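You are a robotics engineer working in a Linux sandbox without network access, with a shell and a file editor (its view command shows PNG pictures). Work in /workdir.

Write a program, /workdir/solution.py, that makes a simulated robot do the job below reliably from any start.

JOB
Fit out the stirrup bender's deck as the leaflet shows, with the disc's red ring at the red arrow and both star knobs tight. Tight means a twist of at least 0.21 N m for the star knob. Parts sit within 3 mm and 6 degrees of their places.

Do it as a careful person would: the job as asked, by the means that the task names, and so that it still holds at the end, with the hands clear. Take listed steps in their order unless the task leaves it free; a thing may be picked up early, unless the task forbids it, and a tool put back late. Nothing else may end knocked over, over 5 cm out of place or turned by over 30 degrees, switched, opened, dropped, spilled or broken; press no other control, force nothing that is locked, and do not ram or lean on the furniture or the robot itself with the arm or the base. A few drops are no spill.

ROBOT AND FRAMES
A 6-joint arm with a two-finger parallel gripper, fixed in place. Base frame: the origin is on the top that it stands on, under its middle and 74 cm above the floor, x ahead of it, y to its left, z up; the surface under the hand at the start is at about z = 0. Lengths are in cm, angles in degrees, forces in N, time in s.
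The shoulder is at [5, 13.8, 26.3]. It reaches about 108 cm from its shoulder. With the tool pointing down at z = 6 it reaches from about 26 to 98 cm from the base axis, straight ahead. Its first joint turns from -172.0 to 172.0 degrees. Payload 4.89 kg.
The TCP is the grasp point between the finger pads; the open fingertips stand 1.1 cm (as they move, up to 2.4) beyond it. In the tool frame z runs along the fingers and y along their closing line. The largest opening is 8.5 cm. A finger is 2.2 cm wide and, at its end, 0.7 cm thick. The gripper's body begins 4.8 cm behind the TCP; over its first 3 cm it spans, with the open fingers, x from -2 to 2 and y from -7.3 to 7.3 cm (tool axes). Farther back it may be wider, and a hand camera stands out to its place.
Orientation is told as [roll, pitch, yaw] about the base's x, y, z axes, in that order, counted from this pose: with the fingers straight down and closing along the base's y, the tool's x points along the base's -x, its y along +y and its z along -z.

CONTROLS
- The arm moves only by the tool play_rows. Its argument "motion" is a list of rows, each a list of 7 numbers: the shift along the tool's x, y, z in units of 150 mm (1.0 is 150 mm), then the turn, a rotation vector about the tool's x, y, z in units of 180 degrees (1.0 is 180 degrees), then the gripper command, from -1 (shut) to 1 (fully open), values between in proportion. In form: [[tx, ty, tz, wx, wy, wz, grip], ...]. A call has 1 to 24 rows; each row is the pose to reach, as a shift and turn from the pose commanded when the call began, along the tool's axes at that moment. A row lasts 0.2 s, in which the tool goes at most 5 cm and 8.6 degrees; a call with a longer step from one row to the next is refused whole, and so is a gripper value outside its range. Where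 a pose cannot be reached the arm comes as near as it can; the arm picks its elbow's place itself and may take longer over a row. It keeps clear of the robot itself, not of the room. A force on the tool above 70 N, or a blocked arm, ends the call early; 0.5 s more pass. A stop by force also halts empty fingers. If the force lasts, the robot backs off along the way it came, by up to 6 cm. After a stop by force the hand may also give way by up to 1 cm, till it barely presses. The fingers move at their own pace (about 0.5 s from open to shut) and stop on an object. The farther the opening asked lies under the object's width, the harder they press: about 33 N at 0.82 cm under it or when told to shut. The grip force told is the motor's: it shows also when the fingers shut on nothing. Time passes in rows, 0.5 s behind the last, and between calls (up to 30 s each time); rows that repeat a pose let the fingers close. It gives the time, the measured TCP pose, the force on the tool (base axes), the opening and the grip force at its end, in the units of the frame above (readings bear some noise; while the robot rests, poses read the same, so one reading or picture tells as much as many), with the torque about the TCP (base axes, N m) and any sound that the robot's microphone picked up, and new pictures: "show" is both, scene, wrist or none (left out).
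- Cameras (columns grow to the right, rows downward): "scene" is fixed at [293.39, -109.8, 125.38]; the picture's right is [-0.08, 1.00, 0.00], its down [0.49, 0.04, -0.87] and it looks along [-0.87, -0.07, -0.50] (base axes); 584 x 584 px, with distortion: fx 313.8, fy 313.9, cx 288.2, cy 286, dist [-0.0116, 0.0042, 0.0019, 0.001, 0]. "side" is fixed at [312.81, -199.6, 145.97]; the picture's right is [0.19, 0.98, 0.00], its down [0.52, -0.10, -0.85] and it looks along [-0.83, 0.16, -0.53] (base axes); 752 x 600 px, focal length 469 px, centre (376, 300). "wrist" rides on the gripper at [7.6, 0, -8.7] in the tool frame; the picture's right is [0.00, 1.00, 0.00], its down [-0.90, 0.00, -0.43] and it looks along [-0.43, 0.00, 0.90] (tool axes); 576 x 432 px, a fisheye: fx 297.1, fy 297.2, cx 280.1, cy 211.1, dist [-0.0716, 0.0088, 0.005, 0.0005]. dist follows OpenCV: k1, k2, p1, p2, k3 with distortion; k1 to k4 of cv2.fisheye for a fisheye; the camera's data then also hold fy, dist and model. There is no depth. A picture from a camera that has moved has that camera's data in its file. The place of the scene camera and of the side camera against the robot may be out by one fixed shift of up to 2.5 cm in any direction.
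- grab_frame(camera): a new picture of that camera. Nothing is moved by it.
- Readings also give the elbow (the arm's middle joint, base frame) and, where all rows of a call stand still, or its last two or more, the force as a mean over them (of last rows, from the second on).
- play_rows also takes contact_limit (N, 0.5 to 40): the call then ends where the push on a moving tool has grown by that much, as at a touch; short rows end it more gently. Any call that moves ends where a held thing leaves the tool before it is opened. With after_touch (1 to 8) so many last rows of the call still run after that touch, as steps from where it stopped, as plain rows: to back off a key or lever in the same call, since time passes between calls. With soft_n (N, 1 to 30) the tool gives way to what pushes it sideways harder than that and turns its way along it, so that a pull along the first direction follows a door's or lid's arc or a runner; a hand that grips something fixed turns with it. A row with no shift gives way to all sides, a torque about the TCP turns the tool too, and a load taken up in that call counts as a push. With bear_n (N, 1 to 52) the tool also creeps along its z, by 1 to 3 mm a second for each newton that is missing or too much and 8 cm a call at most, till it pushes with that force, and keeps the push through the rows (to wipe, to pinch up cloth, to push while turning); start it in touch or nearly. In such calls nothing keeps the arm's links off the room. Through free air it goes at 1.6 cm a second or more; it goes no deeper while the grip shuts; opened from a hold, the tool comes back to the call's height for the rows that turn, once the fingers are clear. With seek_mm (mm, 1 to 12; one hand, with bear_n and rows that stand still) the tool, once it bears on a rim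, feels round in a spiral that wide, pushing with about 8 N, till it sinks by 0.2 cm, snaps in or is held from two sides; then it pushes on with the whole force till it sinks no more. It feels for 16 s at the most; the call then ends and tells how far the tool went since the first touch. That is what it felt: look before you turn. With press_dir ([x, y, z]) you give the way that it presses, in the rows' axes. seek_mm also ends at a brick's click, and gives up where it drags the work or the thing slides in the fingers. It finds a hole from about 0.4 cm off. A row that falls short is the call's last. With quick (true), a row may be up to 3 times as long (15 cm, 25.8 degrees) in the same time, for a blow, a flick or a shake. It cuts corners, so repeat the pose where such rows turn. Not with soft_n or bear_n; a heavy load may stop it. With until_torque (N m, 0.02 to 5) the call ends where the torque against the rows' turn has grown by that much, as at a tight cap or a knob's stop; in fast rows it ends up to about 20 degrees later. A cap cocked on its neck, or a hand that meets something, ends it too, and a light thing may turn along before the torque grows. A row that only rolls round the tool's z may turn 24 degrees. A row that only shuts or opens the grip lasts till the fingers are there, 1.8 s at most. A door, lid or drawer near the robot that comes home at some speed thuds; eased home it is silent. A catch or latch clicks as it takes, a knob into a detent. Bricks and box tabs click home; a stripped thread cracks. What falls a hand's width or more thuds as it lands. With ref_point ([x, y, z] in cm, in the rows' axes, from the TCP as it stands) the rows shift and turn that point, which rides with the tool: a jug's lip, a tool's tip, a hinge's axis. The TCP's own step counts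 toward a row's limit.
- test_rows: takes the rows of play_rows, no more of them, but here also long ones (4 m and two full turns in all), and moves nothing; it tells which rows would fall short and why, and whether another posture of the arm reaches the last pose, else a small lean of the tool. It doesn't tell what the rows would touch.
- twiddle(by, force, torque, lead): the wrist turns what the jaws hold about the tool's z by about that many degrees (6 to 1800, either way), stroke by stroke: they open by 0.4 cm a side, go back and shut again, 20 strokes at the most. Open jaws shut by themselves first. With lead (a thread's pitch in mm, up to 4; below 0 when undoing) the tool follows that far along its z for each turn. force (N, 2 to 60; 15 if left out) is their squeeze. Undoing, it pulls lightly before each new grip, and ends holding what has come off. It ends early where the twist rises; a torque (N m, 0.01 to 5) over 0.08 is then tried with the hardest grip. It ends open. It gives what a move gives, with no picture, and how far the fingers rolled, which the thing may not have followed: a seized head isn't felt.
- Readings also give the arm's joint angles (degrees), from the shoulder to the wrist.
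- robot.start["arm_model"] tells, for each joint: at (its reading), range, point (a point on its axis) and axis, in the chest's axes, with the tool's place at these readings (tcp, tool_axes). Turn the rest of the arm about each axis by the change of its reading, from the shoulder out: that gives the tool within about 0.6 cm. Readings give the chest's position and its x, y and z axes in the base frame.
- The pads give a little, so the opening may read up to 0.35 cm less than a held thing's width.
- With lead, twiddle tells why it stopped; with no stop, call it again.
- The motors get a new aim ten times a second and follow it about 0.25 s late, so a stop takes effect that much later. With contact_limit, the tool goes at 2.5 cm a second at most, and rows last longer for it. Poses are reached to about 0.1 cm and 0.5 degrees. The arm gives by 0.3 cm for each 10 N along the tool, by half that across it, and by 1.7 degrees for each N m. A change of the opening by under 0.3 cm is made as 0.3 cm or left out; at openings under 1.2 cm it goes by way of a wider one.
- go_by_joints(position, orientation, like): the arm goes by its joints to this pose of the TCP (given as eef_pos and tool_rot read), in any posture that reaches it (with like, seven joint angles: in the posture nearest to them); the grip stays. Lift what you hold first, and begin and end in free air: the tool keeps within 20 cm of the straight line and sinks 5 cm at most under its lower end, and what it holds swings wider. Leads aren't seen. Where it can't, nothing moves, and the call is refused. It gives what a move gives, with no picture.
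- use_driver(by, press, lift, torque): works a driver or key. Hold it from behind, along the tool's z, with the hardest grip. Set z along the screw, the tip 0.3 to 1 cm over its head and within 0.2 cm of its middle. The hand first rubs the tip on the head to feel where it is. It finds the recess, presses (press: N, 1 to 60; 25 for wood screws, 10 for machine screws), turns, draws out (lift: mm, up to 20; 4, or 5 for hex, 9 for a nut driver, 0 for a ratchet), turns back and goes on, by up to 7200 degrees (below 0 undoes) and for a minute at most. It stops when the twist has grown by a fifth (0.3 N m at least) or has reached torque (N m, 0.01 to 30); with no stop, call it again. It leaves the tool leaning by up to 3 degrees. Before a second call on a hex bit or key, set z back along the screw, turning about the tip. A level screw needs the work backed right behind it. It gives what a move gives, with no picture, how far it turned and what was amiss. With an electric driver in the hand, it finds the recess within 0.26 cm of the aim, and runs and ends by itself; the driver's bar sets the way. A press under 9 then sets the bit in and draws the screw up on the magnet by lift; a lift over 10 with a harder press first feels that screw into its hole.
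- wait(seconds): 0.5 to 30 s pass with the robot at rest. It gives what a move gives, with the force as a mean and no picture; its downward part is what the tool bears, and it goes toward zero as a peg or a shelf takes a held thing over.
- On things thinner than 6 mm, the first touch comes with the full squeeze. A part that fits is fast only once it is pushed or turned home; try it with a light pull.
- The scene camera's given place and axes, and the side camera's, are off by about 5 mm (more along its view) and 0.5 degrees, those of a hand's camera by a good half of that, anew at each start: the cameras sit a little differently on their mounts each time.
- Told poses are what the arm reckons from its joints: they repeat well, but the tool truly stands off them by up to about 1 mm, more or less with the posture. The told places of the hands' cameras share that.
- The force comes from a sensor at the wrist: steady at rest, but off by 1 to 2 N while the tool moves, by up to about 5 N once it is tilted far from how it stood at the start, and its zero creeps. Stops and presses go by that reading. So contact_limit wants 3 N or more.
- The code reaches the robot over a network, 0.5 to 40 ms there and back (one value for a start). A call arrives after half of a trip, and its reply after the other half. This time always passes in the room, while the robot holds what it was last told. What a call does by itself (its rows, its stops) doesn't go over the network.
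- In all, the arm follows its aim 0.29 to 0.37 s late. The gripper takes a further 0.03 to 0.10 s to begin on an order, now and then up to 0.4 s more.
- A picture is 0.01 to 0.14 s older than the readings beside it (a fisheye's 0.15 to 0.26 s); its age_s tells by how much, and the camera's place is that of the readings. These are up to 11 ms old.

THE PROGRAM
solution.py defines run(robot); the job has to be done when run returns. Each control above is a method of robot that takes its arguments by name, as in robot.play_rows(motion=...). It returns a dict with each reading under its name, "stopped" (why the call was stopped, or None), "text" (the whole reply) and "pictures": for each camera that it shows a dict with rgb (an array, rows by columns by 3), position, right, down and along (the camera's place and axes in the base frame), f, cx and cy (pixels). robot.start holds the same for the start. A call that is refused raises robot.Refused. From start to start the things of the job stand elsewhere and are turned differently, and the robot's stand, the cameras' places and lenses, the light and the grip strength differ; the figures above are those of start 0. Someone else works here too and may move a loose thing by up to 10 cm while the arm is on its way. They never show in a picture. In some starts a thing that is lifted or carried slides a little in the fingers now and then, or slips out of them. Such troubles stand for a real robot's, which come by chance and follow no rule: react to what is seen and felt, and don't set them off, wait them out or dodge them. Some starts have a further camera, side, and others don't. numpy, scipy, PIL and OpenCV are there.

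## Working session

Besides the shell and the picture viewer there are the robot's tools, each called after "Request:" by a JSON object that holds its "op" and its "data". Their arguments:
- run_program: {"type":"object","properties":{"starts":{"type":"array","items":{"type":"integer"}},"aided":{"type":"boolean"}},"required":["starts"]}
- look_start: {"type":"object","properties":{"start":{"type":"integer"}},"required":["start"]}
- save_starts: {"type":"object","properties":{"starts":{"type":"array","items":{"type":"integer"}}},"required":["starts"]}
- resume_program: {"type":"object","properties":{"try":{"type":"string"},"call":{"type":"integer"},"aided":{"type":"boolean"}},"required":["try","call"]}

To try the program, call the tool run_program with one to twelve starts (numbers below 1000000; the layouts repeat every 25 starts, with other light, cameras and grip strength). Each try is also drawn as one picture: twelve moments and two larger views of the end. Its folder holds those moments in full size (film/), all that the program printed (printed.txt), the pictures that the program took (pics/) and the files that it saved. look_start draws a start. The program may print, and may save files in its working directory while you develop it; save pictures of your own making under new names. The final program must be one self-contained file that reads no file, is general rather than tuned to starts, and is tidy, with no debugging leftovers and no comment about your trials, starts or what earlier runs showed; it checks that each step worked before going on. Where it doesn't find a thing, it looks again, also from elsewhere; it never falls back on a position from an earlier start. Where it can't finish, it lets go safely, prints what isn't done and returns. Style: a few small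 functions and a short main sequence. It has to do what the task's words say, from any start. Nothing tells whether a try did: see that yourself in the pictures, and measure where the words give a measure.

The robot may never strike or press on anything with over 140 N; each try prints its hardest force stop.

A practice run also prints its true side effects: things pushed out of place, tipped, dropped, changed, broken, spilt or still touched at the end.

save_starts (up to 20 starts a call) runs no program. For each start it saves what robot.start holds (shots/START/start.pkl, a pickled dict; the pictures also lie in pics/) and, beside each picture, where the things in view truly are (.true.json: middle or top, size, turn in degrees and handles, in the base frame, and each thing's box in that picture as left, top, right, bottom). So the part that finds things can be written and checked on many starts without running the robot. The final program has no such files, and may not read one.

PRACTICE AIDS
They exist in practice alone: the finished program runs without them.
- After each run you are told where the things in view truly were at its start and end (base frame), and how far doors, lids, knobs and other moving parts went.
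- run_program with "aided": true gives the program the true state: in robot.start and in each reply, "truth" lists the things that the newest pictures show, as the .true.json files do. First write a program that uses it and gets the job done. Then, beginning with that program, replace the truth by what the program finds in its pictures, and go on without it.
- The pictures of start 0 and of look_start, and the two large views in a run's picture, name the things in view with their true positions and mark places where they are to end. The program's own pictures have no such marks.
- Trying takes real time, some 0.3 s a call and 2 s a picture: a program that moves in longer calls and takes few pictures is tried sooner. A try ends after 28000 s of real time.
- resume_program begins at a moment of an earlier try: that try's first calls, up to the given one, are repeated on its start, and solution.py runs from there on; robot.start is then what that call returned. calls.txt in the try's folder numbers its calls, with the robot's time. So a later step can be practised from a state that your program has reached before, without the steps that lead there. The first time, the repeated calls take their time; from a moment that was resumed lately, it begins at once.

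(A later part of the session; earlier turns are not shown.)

```bash
cd /workdir && ls dev runs | head -80 && wc -l dev/*.py
```

```text
dev:
a_geo.py
b_parts.py
base0.py
build.sh
c_body.py
d_see.py
e_find.py
f_arm.py
h_cell.py
k_grasp.py
kin.py
m_job.py
x_dev.py
y_aided.py
y_main.py
y_survey.py

runs:
003_start1
004_start0
005_start0
006_start17
007_start0
008_start17
008_start3
009_start0
010_start1
010_start10
010_start11
010_start12
010_start2
010_start3
010_start4
010_start5
010_start6
010_start7
010_start8
010_start9
011_start17
011_start2
011_start20
011_start8
  119 dev/a_geo.py
   82 dev/b_parts.py
   34 dev/base0.py
   90 dev/c_body.py
  236 dev/d_see.py
  107 dev/e_find.py
   89 dev/f_arm.py
  174 dev/h_cell.py
  118 dev/k_grasp.py
   44 dev/kin.py
  256 dev/m_job.py
   30 dev/x_dev.py
   32 dev/y_aided.py
   64 dev/y_main.py
   13 dev/y_survey.py
 1488 total
```

```bash
cd /workdir && cat dev/a_geo.py dev/b_parts.py dev/c_body.py
```

```text
"""Fits out the stirrup bender's deck, part by part, by the wrist camera and by touch.

Lengths are in cm and angles in degrees. A pose is a 4 x 4 matrix in the base frame. The deck's own
frame has its origin on the bench under the spindle, with the red arrow on its -y side.
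"""
from dataclasses import dataclass, field
from functools import cached_property
from itertools import product

import cv2
import numpy as np
from numpy.linalg import inv, norm
from scipy.spatial.transform import Rotation


# ---------------------------------------------------------------- geometry

def shift(x=0.0, y=0.0, z=0.0):
    pose = np.eye(4)
    pose[:3, 3] = x, y, z
    return pose


def turn(x=0.0, y=0.0, z=0.0):
    pose = np.eye(4)
    pose[:3, :3] = cv2.Rodrigues(np.radians([x, y, z], dtype=float))[0]
    return pose


def nudge(step):
    return shift(*step[:3]) @ turn(*step[3:])


def rotvec(pose):
    return Rotation.from_matrix(pose[:3, :3]).as_rotvec(degrees=True)


def apply(pose, points):
    return np.asarray(points, float) @ pose[:3, :3].T + pose[:3, 3]


def moved(pose, step):
    """The pose shifted along, and turned in place about, the base axes."""
    return shift(*pose[:3, 3]) @ nudge(step) @ shift(*-pose[:3, 3]) @ pose


def heading(pose):
    return np.degrees(np.arctan2(pose[1, 0], pose[0, 0]))


def lean(pose):
    """The angle between a pose's z axis and the vertical line."""
    return np.degrees(np.arccos(min(1.0, abs(pose[2, 2]))))


def line(start, end, step=2.0):
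    """Poses on the straight way from start to end."""
    change = inv(start) @ end
    way = np.r_[change[:3, 3], rotvec(change)]
    count = int(max(norm(way[:3]) / step, norm(way[3:]) / 7)) + 1
    return [start @ nudge(way * k / count) for k in range(1, count + 1)]


DOWN = turn(y=180)


@dataclass
class Solid:
    """An upright box or, if round, a cylinder; half holds half its sizes."""
    pose: np.ndarray
    half: np.ndarray
    round: bool = False
    lobes: float = 0.0

    def at(self, pose):
        return Solid(pose @ self.pose, self.half, self.round, self.lobes)

    def distance(self, points):
        local = np.abs((points - self.pose[:3, 3]) @ self.pose[:3, :3])
        if self.round:
            local[..., 0], local[..., 1] = np.hypot(local[..., 0], local[..., 1]), 0
        over = local - self.half
        return norm(np.maximum(over, 0), axis=-1) + np.minimum(over.max(-1), 0)

    def rim(self):
        """Points round the solid's waist, anticlockwise."""
        x, y, _ = self.half
        return circle(x, lobes=self.lobes) if self.round else polygon([(x, y), (-x, y), (-x, -y), (x, -y)])

    def edges(self):
        """Points round the solid's foot and top."""
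        return apply(self.pose, np.vstack([self.rim() + (0, 0, z) for z in (-self.half[2], self.half[2])]))


def box(width, length, bottom, top, x=0.0, y=0.0):
    return Solid(shift(x, y, (bottom + top) / 2), np.array([width, length, top - bottom]) / 2)


def rod(diameter, bottom, top, x=0.0, y=0.0, lobes=0.0):
    return Solid(shift(x, y, (bottom + top) / 2), np.array([diameter, diameter, top - bottom]) / 2, True, lobes)


def circle(radius, z=0.0, x=0.0, y=0.0, lobes=0.0):
    angle = np.linspace(0, 2 * np.pi, 12 * int(2 + radius + 4 * lobes), endpoint=False)
    radius = radius - lobes * (1 - np.cos(6 * angle)) / 2
    return np.c_[x + radius * np.cos(angle), y + radius * np.sin(angle), z + 0 * angle]


def polygon(corners, z=0.0):
    corners = np.c_[corners, np.full(len(corners), z)]
    sides = zip(corners, np.roll(corners, -1, 0))
    return np.vstack([np.linspace(a, b, 7 + int(1.5 * norm(b - a)), endpoint=False) for a, b in sides])


def clearance(points, solids):
    """Each point's distance from the nearest solid."""
    return np.min([solid.distance(points) for solid in solids], axis=0)


# ---------------------------------------------------------------- the things of the job

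@dataclass(eq=False)
class Kind:
    """A thing's shape, with z up as it is fitted, and how it is held."""
    name: str
    solids: list
    marks: list = field(default_factory=list)  # outlines of holes and paint, seen from above
    colour: str = ""
    width: float = 0.0  # between the fingers
    grip: float = 0.0  # height of the gripped point
    depth: float = 0.0  # how far the fingertips reach past that point
    repeat: int = 0  # it looks the same after this turn about z; 0 if after any
    tilts: tuple = (0,)  # the turns about y in which it can lie on a flat top
    levels: tuple = (0,)  # the heights at which it is laid out


@dataclass(eq=False)
class Thing:
    kind: Kind
    pose: np.ndarray

    @property
    def solids(self):
        return [solid.at(self.pose) for solid in self.kind.solids]

    @property
    def middle(self):
        return apply(self.pose, self.kind.solids[0].pose[:3, 3])

    @property
    def points(self):
        return np.vstack([solid.edges() for solid in self.solids])

    def turned(self, rotation):
        """The thing turned in place about the base axes."""
        return Thing(self.kind, shift(*self.middle) @ rotation @ shift(*-self.middle) @ self.pose)

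    def resting(self, level=0.0):
        """The thing raised or lowered until it lies on a level."""
        return Thing(self.kind, shift(z=level - self.points[:, 2].min()) @ self.pose)


SIDES = (-1, 1)
WASHER = Kind("thrust washer", [rod(4.57, 0, 0.36)], [circle(1.07, 0.36)], "brass", 4.6, 0.2, 0.15, levels=(1.2, 0))
DISC = Kind("bending disc", [rod(9, 0, 1.15), rod(1.6, 1.4, 4.85), rod(2.45, 1.15, 1.4)],
            [circle(0.52, 1.15, x, y) for x, y in ((3.3, 0), (0, 3.3), (-3.3, 0), (0, -3.3))]
            + [circle(1.1, 1.15, 0, -3.3)], "steel", 1.6, 3.6, 1.5, 360)
BAR = Kind("pin bar", [box(2.2, 14.8, 0, 1.6)],
           [circle(r, 1.6, 0, s * y) for s in SIDES for r, y in ((0.52, 1.1), (0.52, 3.3), (0.43, 6.2))],
           "black", 2.2, 0.8, 0.55, 180)
KNOB = Kind("star knob", [rod(3.16, 0.9, 2.2, lobes=0.32), rod(1.7, 0, 0.9)], [circle(0.41, 2.2)],
            "black", 3.2, 1.55, 0.9, 60, tilts=(0, 52, 90, 180))
FEED_ROLLER = Kind("feed roller", [rod(1.97, -4.13, 4.13), rod(0.72, -5.3, 5.3)], [], "steel", 2.0, 0, 0.75,
                   tilts=(90,), levels=(0.8, 0))
PEG = Kind("stop peg", [rod(1.4, 1.5, 4.2), rod(0.75, 0, 1.5)], [], "red", 1.4, 3.0, 1.1, tilts=(0, 90, 180))
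SLEEVE = Kind("centre sleeve", [rod(2.97, 0, 2.55)], [circle(0.85, 2.55)], "brass", 3.0, 1.3, 0.9, tilts=(0, 90))
PIN = Kind("collar pin", [rod(0.95, 0, 4.65), rod(1.5, 1.0, 1.3)], [], "steel", 0.95, 3.2, 1.2, tilts=(0, 94))
PIN_ROLLER = Kind("pin roller", [rod(2.17, 0, 2.55)], [circle(0.53, 2.55)], "blue", 2.2, 1.3, 0.9, tilts=(0, 90))

WASHER_REST = Kind("washer rest", [box(2.4, 7.6, 0, 1.2)], colour="wood", repeat=180)
ROLLER_REST = Kind("roller rest", [box(10.4, 9, 0, 0.5), box(1, 9, 0, 2, -4.7), box(1, 9, 0, 2, 4.7)],
                   colour="wood", repeat=180)
HOLDER = Kind("pin holder", [box(14.4, 3.6, 0, 1.6)], [circle(0.52, 1.6, x) for x in (-5, 0, 5)], "wood", repeat=180)

DECK_TOP = 3.0
DECK = Kind("deck", [box(20, 17, 0, DECK_TOP)],
            [circle(0.41, DECK_TOP, x, y) for x, y in ((-3.1, 5.6), (0, 6.4), (3.1, 5.6))]
            + [polygon([(0, -5.1), (-0.77, -6.6), (0.77, -6.6)], DECK_TOP + 0.02)])
FITTINGS = Kind("spindle, studs, brackets and feet", [rod(1.95, 3, 4.3)] + [
    solid for x, y in product(SIDES, SIDES) for solid in (
        rod(0.75, 3, 5.2 + 0.2 * y, 7.6 * x, 6.2 * y), box(5.4, 0.7, 0, 3.1, 12.7 * x, 4.65 * y),
        box(3.5, 0.7, 3.1, 4.5, 13.7 * x, 4.65 * y), box(2.6, 2.2, 0, 0.9, 4.3 * x, 9.6 * y))])
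LEAFLET = Kind("leaflet", [box(42, 0.1, 0, 29.7).at(turn(x=-27))], repeat=360)
LEAFLET_MARGIN = Kind("leaflet's lower margin", [box(42, 1.5, 0, 1)], colour="paper", repeat=180)
LEAFLET_PROP = Kind("leaflet's prop", [box(42, 19, 0, 2.5, 0, 10.2), box(42, 13, 2.5, 12, 0, 13), box(42, 7, 12, 22, 0, 15)])
STAND = [box(27, 34.5, 7.5, 10, 1, -4.75), rod(20, 0, 7.5), rod(15, 10, 33, 6), rod(6, 10, 110, -9, -16)]

STOCK = {DISC: 1, BAR: 2, FEED_ROLLER: 2, WASHER: 1, SLEEVE: 1, KNOB: 2, PEG: 1, PIN_ROLLER: 2,
         HOLDER: 1, ROLLER_REST: 1, WASHER_REST: 1, PIN: 2}


# ---------------------------------------------------------------- the robot's build

SHOULDER = np.array([6.0, 0.0, 26.3])
UPPER_ARM, FOREARM, WRIST_SIDE, WRIST_LINK, HAND_LENGTH = 42.5, 39.22, 13.4, 10.0, 24.2
JOINT_LOW, JOINT_HIGH = np.array([[-165, -90, 12, -60, 20, -172], [165, 108, 158, 265, 160, 172]])
WIDE = 8.5
CAMERA = shift(7.6, 0, -8.7) @ turn(y=-25.5) @ turn(z=90)


def bearing(points):
    """The direction of points as seen from the first joint's axis."""
    return np.degrees(np.arctan2(points[..., 1], points[..., 0] - SHOULDER[0]))


def joints_for(tool):
    """The six joint angles that give a tool pose with the elbow up; None if it is out of reach."""
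    along = tool[:3, 2]
    wrist = tool[:3, 3] - HAND_LENGTH * along - SHOULDER
    with np.errstate(invalid="ignore", divide="ignore"):
        pan = np.arctan2(wrist[1], wrist[0]) - np.arcsin(WRIST_SIDE / norm(wrist[:2]))
        back = turn(z=-np.degrees(pan))[:3, :3]
        (x, y, z), wrist = (back @ tool[:3, :3]).T, back @ wrist
        pitch = np.arctan2(-z[0], -z[2])
        link = np.array([np.cos(pitch), 0, -np.sin(pitch)])
        out, _, up = wrist - WRIST_LINK * link
        elbow = np.arccos((out ** 2 + up ** 2 - UPPER_ARM ** 2 - FOREARM ** 2) / (2 * UPPER_ARM * FOREARM))
        lift = np.arctan2(out, up) - np.arctan2(FOREARM * np.sin(elbow), UPPER_ARM + FOREARM * np.cos(elbow))
        joints = np.degrees([pan, lift, elbow, lift + elbow - pitch, np.arccos(z[1]), np.arctan2(y @ link, -x @ link)])
    return joints if np.all((JOINT_LOW < joints) & (joints < JOINT_HIGH)) else None


def links_at(joints):
    """The poses of upper arm, forearm and tool."""
    pan, lift, elbow, pitch, sway, roll = joints
    upper = shift(*SHOULDER) @ turn(z=pan) @ turn(y=lift)
    fore = upper @ shift(z=UPPER_ARM) @ turn(y=elbow)
    wrist = fore @ shift(0, WRIST_SIDE, FOREARM) @ turn(y=-pitch) @ shift(WRIST_LINK)
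    return upper, fore, wrist @ turn(x=90 - sway) @ shift(z=-HAND_LENGTH) @ turn(z=-roll) @ DOWN


def tip_reach(gap):
    """How far the fingertips stand beyond the TCP at an opening."""
    return np.sqrt(5.715 ** 2 - (gap / 2 - 0.62) ** 2) - 3.3


def hand_blocks(gap):
    """The fingers and the gripper's body as convex clouds of points in the tool frame."""
    y, z = gap / 2, tip_reach(gap)
    sections = [((1.1, y, y + 0.7, z), (1.1, y, y + 0.8, z - 1.8)),
                ((1.1, y, y + 1.3, z - 1.8), (1.1, y, y + 1.5, z - 3.7)),
                ((1.4, y, y + 2.2, z - 3.7), (2.0, y / 2, 5.9 + y / 3, -6.3)),
                ((2.0, 0, 3.0, -5.8), (3.8, 0, 6.0, -8.0))]
    return [np.array([(x, side * across, along) for half, inner, outer, along in np.linspace(*ends, 4)
                      for x in np.linspace(-half, half, 4) for across in np.linspace(inner, outer, 3)])
            for ends in sections for side in SIDES]


def bulk_at(joints):
    """Balls (middles, radii) that cover camera, wrist and forearm; None if the arm would meet itself."""
    upper, fore, tool = links_at(joints)
    forearm = apply(fore, np.linspace((0, 0, 0), (0, 0, FOREARM), 9))
    middles = np.vstack([apply(tool, [(7.8, 0, -10), (0, -3.5, -6.5), (0, 3.5, -6.5)]),
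                         apply(tool, np.linspace((0, 0, -11), (0, 0, -26), 4)),
                         apply(fore, [(0, WRIST_SIDE, FOREARM)]), forearm[5:]])
    radii = np.r_[3.0, 2.5, 2.5, [4.5] * 4, [6.0] * 5]
    upper_arm = rod(14, -7, UPPER_ARM, 0, 13.8).at(upper)
    near_mast = np.vstack([forearm, apply(upper, np.linspace((0, 13.8, 0), (0, 13.8, UPPER_ARM), 9))])
    clear = (upper_arm.distance(middles) - radii).min() > 0.5 and STAND[-1].distance(near_mast).min() > 7.2
    return (middles, radii) if clear else None


def arm_solids(joints):
    """Shoulder, upper arm and forearm."""
    upper, fore, _ = links_at(joints)
    return [rod(14, -21, 7).at(upper @ turn(x=90)), rod(12, -7, UPPER_ARM + 6, 0, 13.8).at(upper),
            rod(10, -6, FOREARM - 8).at(fore)]


def room_at(tool, points, solids):
    """The least distance of the arm, and of points that ride on the tool, from the solids."""
    joints = joints_for(tool)
    bulk = None if joints is None else bulk_at(joints)
    if bulk is None:
        return -np.inf
    middles, radii = bulk
    distance = clearance(np.vstack([middles, apply(tool, points)]), solids)
    distance[:len(radii)] = np.minimum(distance[:len(radii)], middles[:, 2]) - radii - 0.5
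    return distance.min()
```

```bash
cd /workdir && cat dev/d_see.py dev/e_find.py
```

```text
# ---------------------------------------------------------------- measuring in pictures

COLOURS = {"bench": lambda light, red, blue: (abs(light) < 0.5) & (abs(red) < 0.1) & (abs(blue) < 0.06),
           "brass": lambda light, red, blue: (red > 0.15) & (red < 0.7) & (blue < np.clip(1.5 * light, 0, 0.4) - 0.45),
           "wood": lambda light, red, blue: (abs(red - 0.45) < 0.15) & (abs(blue + 0.35) < 0.15),
           "steel": lambda light, red, blue: (light > -1) & (abs(red - 0.22) < 0.15) & (abs(blue + 0.06) < 0.14),
           "paper": lambda light, red, blue: (light > -0.2) & (abs(red - 0.28) < 0.1) & (abs(blue) < 0.1),
           "black": lambda light, red, blue: (light < 1.7 * red - 0.65) & (red < 0.4) & (abs(blue) < 0.12),
           "red": lambda light, red, blue: (red > 0.7) & (blue > -0.5),
           "blue": lambda light, red, blue: (red < 0.3) & (blue > 0.2)}


class View:
    """A wrist picture with the camera's pose and a mask of what the hand and the screens leave visible."""

    def __init__(self, reply, mount, screens=()):
        self.reply, self.lens = reply, reply["pictures"]["wrist"]
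        self.image = cv2.GaussianBlur(np.asarray(self.lens["rgb"], np.float32), (0, 0), 0.6)
        told = shift(*self.lens["position"])
        told[:3, :3] = np.transpose([self.lens[axis] for axis in ("right", "down", "along")])
        self.pose = told @ mount
        self.open = np.zeros(self.image.shape[:2], np.float32)
        cv2.circle(self.open, (int(self.lens["cx"]), int(self.lens["cy"])), int(0.99 * self.lens["f"]), 1, -1)
        for block in hand_blocks(reply["finger_gap"]):
            hull = cv2.convexHull(np.int32(self.pixels(apply(inv(CAMERA @ mount), block))))
            cv2.fillConvexPoly(self.open, hull, 0)
        self.open = cv2.erode(self.open * (1 - self.shade(screens)), np.ones((5, 5)), borderValue=0)

    def pixels(self, points):
        """Where points given in the camera's frame appear."""
        lens = self.lens
        off_axis = np.hypot(points[..., 0], points[..., 1]) + 1e-9
        angle = np.arctan2(off_axis, points[..., 2])
        bent = angle * np.polyval([*lens["dist"][::-1], 1], np.minimum(angle, 1.4) ** 2)
        return points[..., :2] * (bent / off_axis)[..., None] * (lens["f"], lens["fy"]) + (lens["cx"], lens["cy"])

    def project(self, points):
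        return self.pixels(apply(inv(self.pose), points))

    @cached_property
    def tint(self):
        """Each pixel's lightness, redness and blueness, as logarithms of ratios to the bench's."""
        red, green, blue = np.moveaxis(np.log(self.image + 8), 2, 0)
        tint = np.dstack([green, red - green, blue - green])
        bench = (self.open > 0) & (green > 4.3) & (red < green - 0.12) & (abs(blue - green) < 0.12)
        return tint - np.median(tint[bench] if bench.any() else tint[self.open > 0], axis=0)

    def mask(self, colour):
        return np.float32(COLOURS[colour](*np.moveaxis(self.tint, 2, 0)))

    def shade(self, solids):
        """A mask of where the solids appear."""
        shade = np.zeros_like(self.open)
        for solid in solids:
            rings = np.linspace(*np.split(apply(inv(self.pose), solid.edges()), 2), 2 + int(solid.half[2] / 3))
            for points in map(np.vstack, zip(rings, rings[1:])):
                if (points[:, 2] > 0).sum() > 2:
                    cv2.fillConvexPoly(shade, cv2.convexHull(np.int32(self.pixels(points[points[:, 2] > 0]))), 1)
        return shade


def sample(image, pixels):
    grid = np.float32(pixels).reshape(len(pixels), -1, 2)
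    return cv2.remap(image, grid, None, cv2.INTER_LINEAR).reshape(pixels.shape[:-1] + image.shape[2:])


def outline(kind, eye):
    """Points on the edges that face an eye, and the edges' directions, in the thing's frame."""
    def directions(loop):
        return np.roll(loop, -1, 0) - np.roll(loop, 1, 0)

    edges = [(mark, directions(mark)) for mark in kind.marks if eye[2] - mark[0, 2] > 0.3 * norm(eye)]
    for solid in kind.solids:
        rim, up = apply(solid.pose, solid.rim()), solid.pose[:3, 2] * solid.half[2]
        along = directions(rim)
        facing = (np.cross(along, up) * (eye - rim)).sum(1)
        for end in (up, -up):
            seen = (facing > 0) | ((eye - rim - end) @ end > 0)
            edges.append((rim[seen] + end, along[seen]))
        for k in np.flatnonzero(facing * np.roll(facing, 1) < 0):
            foot = rim[k - int(abs(facing[k - 1]) < abs(facing[k]))]
            count = min(20, int(8 * norm(np.cross(up, eye - foot)) / norm(eye - foot)))
            edges.append((np.linspace(foot - 0.9 * up, foot + 0.9 * up, count), np.tile(up, (count, 1))))
    points, along = (np.vstack(column) for column in zip(*edges))
    return points, along / norm(along, axis=1, keepdims=True)


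def in_sight(view, points, solids):
    """Which points are hidden neither by the hand nor by the solids."""
    rays = view.pose[:3, 3] - points
    rays /= norm(rays, axis=1, keepdims=True)
    steps = points[:, None] + rays[:, None] * np.geomspace(0.15, 12, 24)[:, None]
    near = [solid for solid in solids if solid.distance(steps[:, ::4]).min() < 3]
    free = clearance(steps, near).min(1) > -0.04 if near else True
    return free & (sample(view.open, view.project(points)) > 0.99)


class Trace:
    """A thing's visible edges in one view."""

    def __init__(self, view, thing, others):
        points, along = outline(thing.kind, apply(inv(thing.pose), view.pose[:3, 3]))
        cores = [Solid(s.pose, s.half - (s.lobes, s.lobes, 0), s.round) for s in thing.solids]
        seen = in_sight(view, apply(thing.pose, points), cores + list(others))
        self.view, self.points, self.along = view, points[seen], along[seen]

    def pixels(self, to_camera):
        return self.view.pixels(apply(to_camera, self.points))

    def across(self, to_camera, reach):
        """The edges' normals in the picture, offsets along them, and the contrast at each offset."""
        pixels = self.pixels(to_camera)
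        along = self.view.pixels(apply(to_camera, self.points + 0.01 * self.along)) - pixels
        along /= norm(along, axis=1, keepdims=True) + 1e-12
        normals, offsets = along[:, ::-1] * (1, -1), np.arange(-reach, reach + 0.1, 0.25)
        spots = pixels[:, None] + normals[:, None] * offsets[:, None]
        over, lengthwise = (norm(sample(self.view.image, spots + way[:, None])
                                 - sample(self.view.image, spots - way[:, None]), axis=2) for way in (normals, along))
        return normals, offsets, np.maximum(over - 0.7 * lengthwise, 0)


def slopes(trace, to_camera, values, normals):
    """How fast each edge point moves along its normal with each of the values."""
    here = trace.pixels(to_camera(values, trace.view))
    return np.transpose([((trace.pixels(to_camera(values + step, trace.view)) - here) * normals).sum(1) / 1e-3
                         for step in 1e-3 * np.eye(len(values))])


def snap(traces, to_camera, spread, reaches=(3, 2, 1.5, 1.5)):
    """The values (each about 0 +- spread) that lay the traces on the pictures' edges, and the share that fits."""
    values, share = np.zeros(len(spread)), 0.0
    for reach in reaches:
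        rows, misses, weights = [], [], []
        for trace in traces:
            normals, offsets, contrast = trace.across(to_camera(values, trace.view), reach)
            best = contrast.max(1)
            crest = np.maximum(contrast - 0.85 * best[:, None], 1e-9)
            inside = np.maximum(contrast[:, 0], contrast[:, -1]) < best
            rows.append(slopes(trace, to_camera, values, normals))
            misses.append(crest @ offsets / crest.sum(1))
            weights.append(inside * best ** 2 / (best ** 2 + 12 ** 2))
        rows, misses, weights = np.vstack(rows), np.concatenate(misses), np.concatenate(weights)
        step, prior = np.zeros(len(spread)), 1 / np.square(spread)
        for _ in range(5):
            trust = weights / (1 + ((misses - rows @ step) / (0.35 * reach)) ** 2)
            step = np.linalg.solve(rows.T * trust @ rows + np.diag(prior), rows.T * trust @ misses - prior * values)
        values, share = values + step, np.mean(weights * (np.abs(misses - rows @ step) < 1))
    return values, share


def sweep(traces, to_camera, ranges, count=13):
    """The values on a grid within the ranges at which the traces meet the most contrast."""
    grid = np.array(list(product(*(np.linspace(-r, r, count) if r else [0] for r in ranges))))
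    total, zero = np.zeros(len(grid)), np.zeros(len(ranges))
    for trace in traces:
        normals, offsets, contrast = trace.across(to_camera(zero, trace.view), 25)
        spots = np.searchsorted(offsets[:-1], slopes(trace, to_camera, zero, normals) @ grid.T)
        total += np.take_along_axis(contrast / (contrast + 20), spots, 1).sum(0)
    return grid[total.argmax()]


def traces_of(thing, views, others=()):
    return [trace for trace in (Trace(view, thing, others) for view in views) if len(trace.points) >= 12]


ON_LEVEL = (1, 1, 0.01, 0.02, 0.02, 5)
ANYHOW = (1, 1, 0.5, 8, 8, 8)


def measure(thing, views, others=(), within=0.6, spread=ON_LEVEL, frame=None):
    """The thing as the views show it near its assumed pose, and the share of its edges that they show.

    The spread tells how far it may be shifted along, and turned about, the axes of the frame.
    """
    def stepped(step):
        return frame @ nudge(step) @ inv(frame) @ thing.pose

    def to_camera(step, view):
        return inv(view.pose) @ stepped(step)

    frame = shift(*thing.middle) if frame is None else frame
    upright_round = not thing.kind.repeat and lean(thing.pose) < 5
    swing = 0 if upright_round else min(30, 75 * within / max(thing.kind.solids[0].half))
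    share = 0.0
    for coarse in (True, False) if within else (False,):
        traces = traces_of(thing, views, others)
        if not traces:
            return thing, 0.0
        if coarse:
            step = sweep(traces, to_camera, (within, within, 0, 0, 0, swing))
        else:
            step, share = snap(traces, to_camera, spread)
        thing = Thing(thing.kind, stepped(step))
    return thing, share


def best_of(fits):
    return max(fits, key=lambda fit: fit[1])


def plan_grid(frame, half_x, half_y, z, cell):
    """Points on a level grid round a frame's origin; rows run along its y."""
    x, y = np.meshgrid(np.arange(-half_x, half_x, cell), np.arange(-half_y, half_y, cell))
    return apply(frame, np.dstack([x, y, z + 0 * x]))


def spot_deck(view):
    """The deck as one view shows it: a yellow rectangle of its size with its holes and arrow."""
    grid = plan_grid(shift(*view.pose[:2, 3]), 60, 60, DECK_TOP, 0.25)
    red, green, blue = np.moveaxis(sample(view.image, view.project(grid)), 2, 0)
    yellow = np.uint8((red > 110) & (green > 0.55 * red) & (red > 0.9 * green) & (blue < 0.72 * green))
    found = []
    for contour in cv2.findContours(cv2.morphologyEx(yellow, cv2.MORPH_OPEN, np.ones((15, 15))),
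                                    cv2.RETR_LIST, cv2.CHAIN_APPROX_SIMPLE)[0]:
        (column, row), sides, angle = cv2.minAreaRect(contour)
        if 280 < cv2.contourArea(contour) / 16 < 460 and max(sides) / 4 < 25:
            for quarter in range(4):
                guess = shift(*grid[int(row), int(column), :2]) @ turn(z=angle + 90 * quarter)
                found.append(measure(measure(Thing(DECK, guess), [view], within=1.8)[0], [view]))
    arrowed = [(deck, share) for deck, share in found if share > 0.4
               and np.divide(*sample(view.image, view.project(apply(deck.pose, [(0, -6.1, DECK_TOP)])))[0, 1::-1]) < 0.55]
    return best_of(arrowed)[0] if arrowed else None


def calibrate(deck, views):
    """The deck's exact pose and how the camera sits on its mount, from views all round the deck."""
    def to_camera(values, view):
        return inv(view.pose @ nudge(values[6:])) @ moved(deck.pose, values[:6])

    deck = Thing(DECK, shift(*deck.pose[:2, 3]) @ turn(z=heading(deck.pose)))
    spread = (1, 1, 0.02, 0.03, 0.03, 3, 0.3, 0.3, 0.3, 0.4, 0.4, 0.4)
    values, share = snap(traces_of(deck, views, Thing(FITTINGS, deck.pose).solids), to_camera, spread,
                         (14, 10, 7, 5, 3, 2, 1.5, 1.5))
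    return Thing(DECK, moved(deck.pose, values[:6])), nudge(values[6:]), share


# ---------------------------------------------------------------- searching

MESH = 0.25


def cover(views, colour, grid, others=()):
    """For each point, the share of the views that show a colour there; steep views count most."""
    yes, votes = 0.0, 0.5
    for view in views:
        mask, way = view.mask(colour), grid - view.pose[:3, 3]
        trust = view.open * np.maximum(mask, 1 - 0.7 * view.shade(others))
        shown, weight = np.moveaxis(sample(np.dstack([mask * trust, trust]), view.project(grid)), -1, 0)
        steepness = (abs(way[..., 2]) / norm(way, axis=-1)) ** 3
        yes, votes = yes + shown * steepness, votes + weight * steepness
    return np.float32(yes / votes)


def nearest(views, point, count=4):
    """The views that show a point from closest by."""
    seeing = [view for view in views if sample(view.open, view.project(point[None]))[0] > 0.99]
    return sorted(seeing, key=lambda view: norm((view.pose[:3, 3] - point) * (1, 1, 0.6)))[:count]


class Area:
    """A stretch of the bench and the views that show it."""

    def __init__(self, views, frame, half_x, half_y):
        self.views, self.frame, self.grid = views, frame, plan_grid(frame, half_x, half_y, 0, MESH)
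        self.bare = np.uint8(cover(views, "bench", self.grid) > 0.5)
        self.bench = np.zeros_like(self.bare)
        cv2.fillConvexPoly(self.bench, cv2.convexHull(cv2.findNonZero(cv2.erode(self.bare, np.ones((13, 13))))), 1)

    def bare_spots(self):
        """Points with bare bench all round them."""
        wide = cv2.erode(cv2.medianBlur(self.bare, 9), np.ones((41, 41)), borderValue=0)
        return list(self.grid[::8, ::8][wide[::8, ::8] > 0])

    def likely_places(self, kind, tilt, level, others, count):
        """Where a thing's cross-section, in any of its turns, best matches the map of its colour."""
        turns = range(0, 180, 6) if tilt or kind.repeat == 180 else [0]
        shapes = [Thing(kind, self.frame @ turn(z=angle) @ turn(y=tilt)).resting(level) for angle in turns]
        height = min(shapes[0].middle[2], level + 2.4)
        grid = self.grid + (0, 0, height)
        free = np.minimum(clearance(grid, others), clearance(self.grid + (0, 0, level + 0.35), others)) > 0.15
        rises = (-1.1, 0, 1.1, 2.1) if kind is PIN and not tilt else (0,)
        section = np.mean([cover(self.views, kind.colour, grid + (0, 0, rise), others) for rise in rises], 0) * free
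        reach = np.ceil(norm((shapes[0].points - shapes[0].middle)[:, :2], axis=1).max() + 1)
        best, which = np.zeros_like(section), np.zeros(section.shape, int)
        for k, shape in enumerate(shapes):
            patch = plan_grid(shift(*shape.middle[:2]) @ turn(z=heading(self.frame)), reach, reach, height, MESH)
            gap = clearance(patch, shape.solids)
            inside, outside = gap < 0, (gap > 0.3) & (gap < 0.9)
            match = cv2.filter2D(section, -1, np.float32(inside / inside.sum() - outside / outside.sum()))
            which[match > best], best = k, np.maximum(best, match * self.bench * free)
        for _ in range(count):
            peak = np.unravel_index(best.argmax(), best.shape)
            if best[peak] > 0.15:
                shape = shapes[which[peak]]
                guess = Thing(kind, shift(*(grid[peak] - shape.middle)[:2]) @ shape.pose)
                yield guess, best[peak]
                best[clearance(grid, guess.solids) < 0.6] = 0

    def find(self, kind, others, fallen=False):
        """The thing of a kind that the views show best, or None. A fallen one may lie anyhow and on anything."""
        tilts, levels = (kind.tilts, {*kind.levels, 1.5, DECK_TOP, 4.5}) if fallen else (kind.tilts[:1], kind.levels)
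        found = []
        for tilt, level in product(tilts, levels):
            for guess, match in self.likely_places(kind, tilt, level, others, 7 if kind is PIN and not level else 3):
                views = nearest(self.views, guess.middle)
                for way in ways_round(guess, views):
                    rough, _ = best_of(measure(way, views, others, within) for within in (0.3, 1.0))
                    found.append((*measure(rough, views, others, 0.3), match))
        found.sort(key=merit, reverse=True)
        for thing, share, match in found[:3] if fallen else []:
            leaning, better = measure_leaning(thing, nearest(self.views, thing.middle, 5), others)
            if better > share + 0.1:
                found.append((leaning, better - 0.1, match))
        found = [(thing, share, match) for thing, share, match in found
                 if share > 0.33 and clearance(thing.middle, others) > 0 and thing.points[:, 2].min() > -0.3]
        return max(found, key=merit)[0] if found and max(map(merit, found)) > LEAST_MERIT else None


LEAST_MERIT = 0.2


def merit(finding):
    _, share, match = finding
    return share * np.sqrt(match)


def ways_round(thing, views):
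    """The turns of a thing that its cross-section does not tell apart."""
    if thing.kind is DISC:
        ring = circle(3.3, 1.15)
        x, y, _ = cover(views, "red", apply(thing.pose, ring)) @ ring
        return [Thing(DISC, thing.pose @ turn(z=np.degrees(np.arctan2(y, x)) + 90))]
    lopsided = thing.kind in (KNOB, PEG, PIN) and lean(thing.pose) > 5
    return [thing.turned(turn(z=angle)) for angle in (0, 180)[:1 + lopsided]]


def measure_leaning(thing, views, others):
    """The best fit of a thing that may lean on something."""
    starts = [thing] + [thing.turned(turn(z=way) @ turn(x=18) @ turn(z=-way)) for way in range(0, 360, 60)]
    fits = [measure(start, views, others, 0.6, ANYHOW) for start in starts]
    return measure(best_of(fits)[0], views, others, 0, ANYHOW)
```

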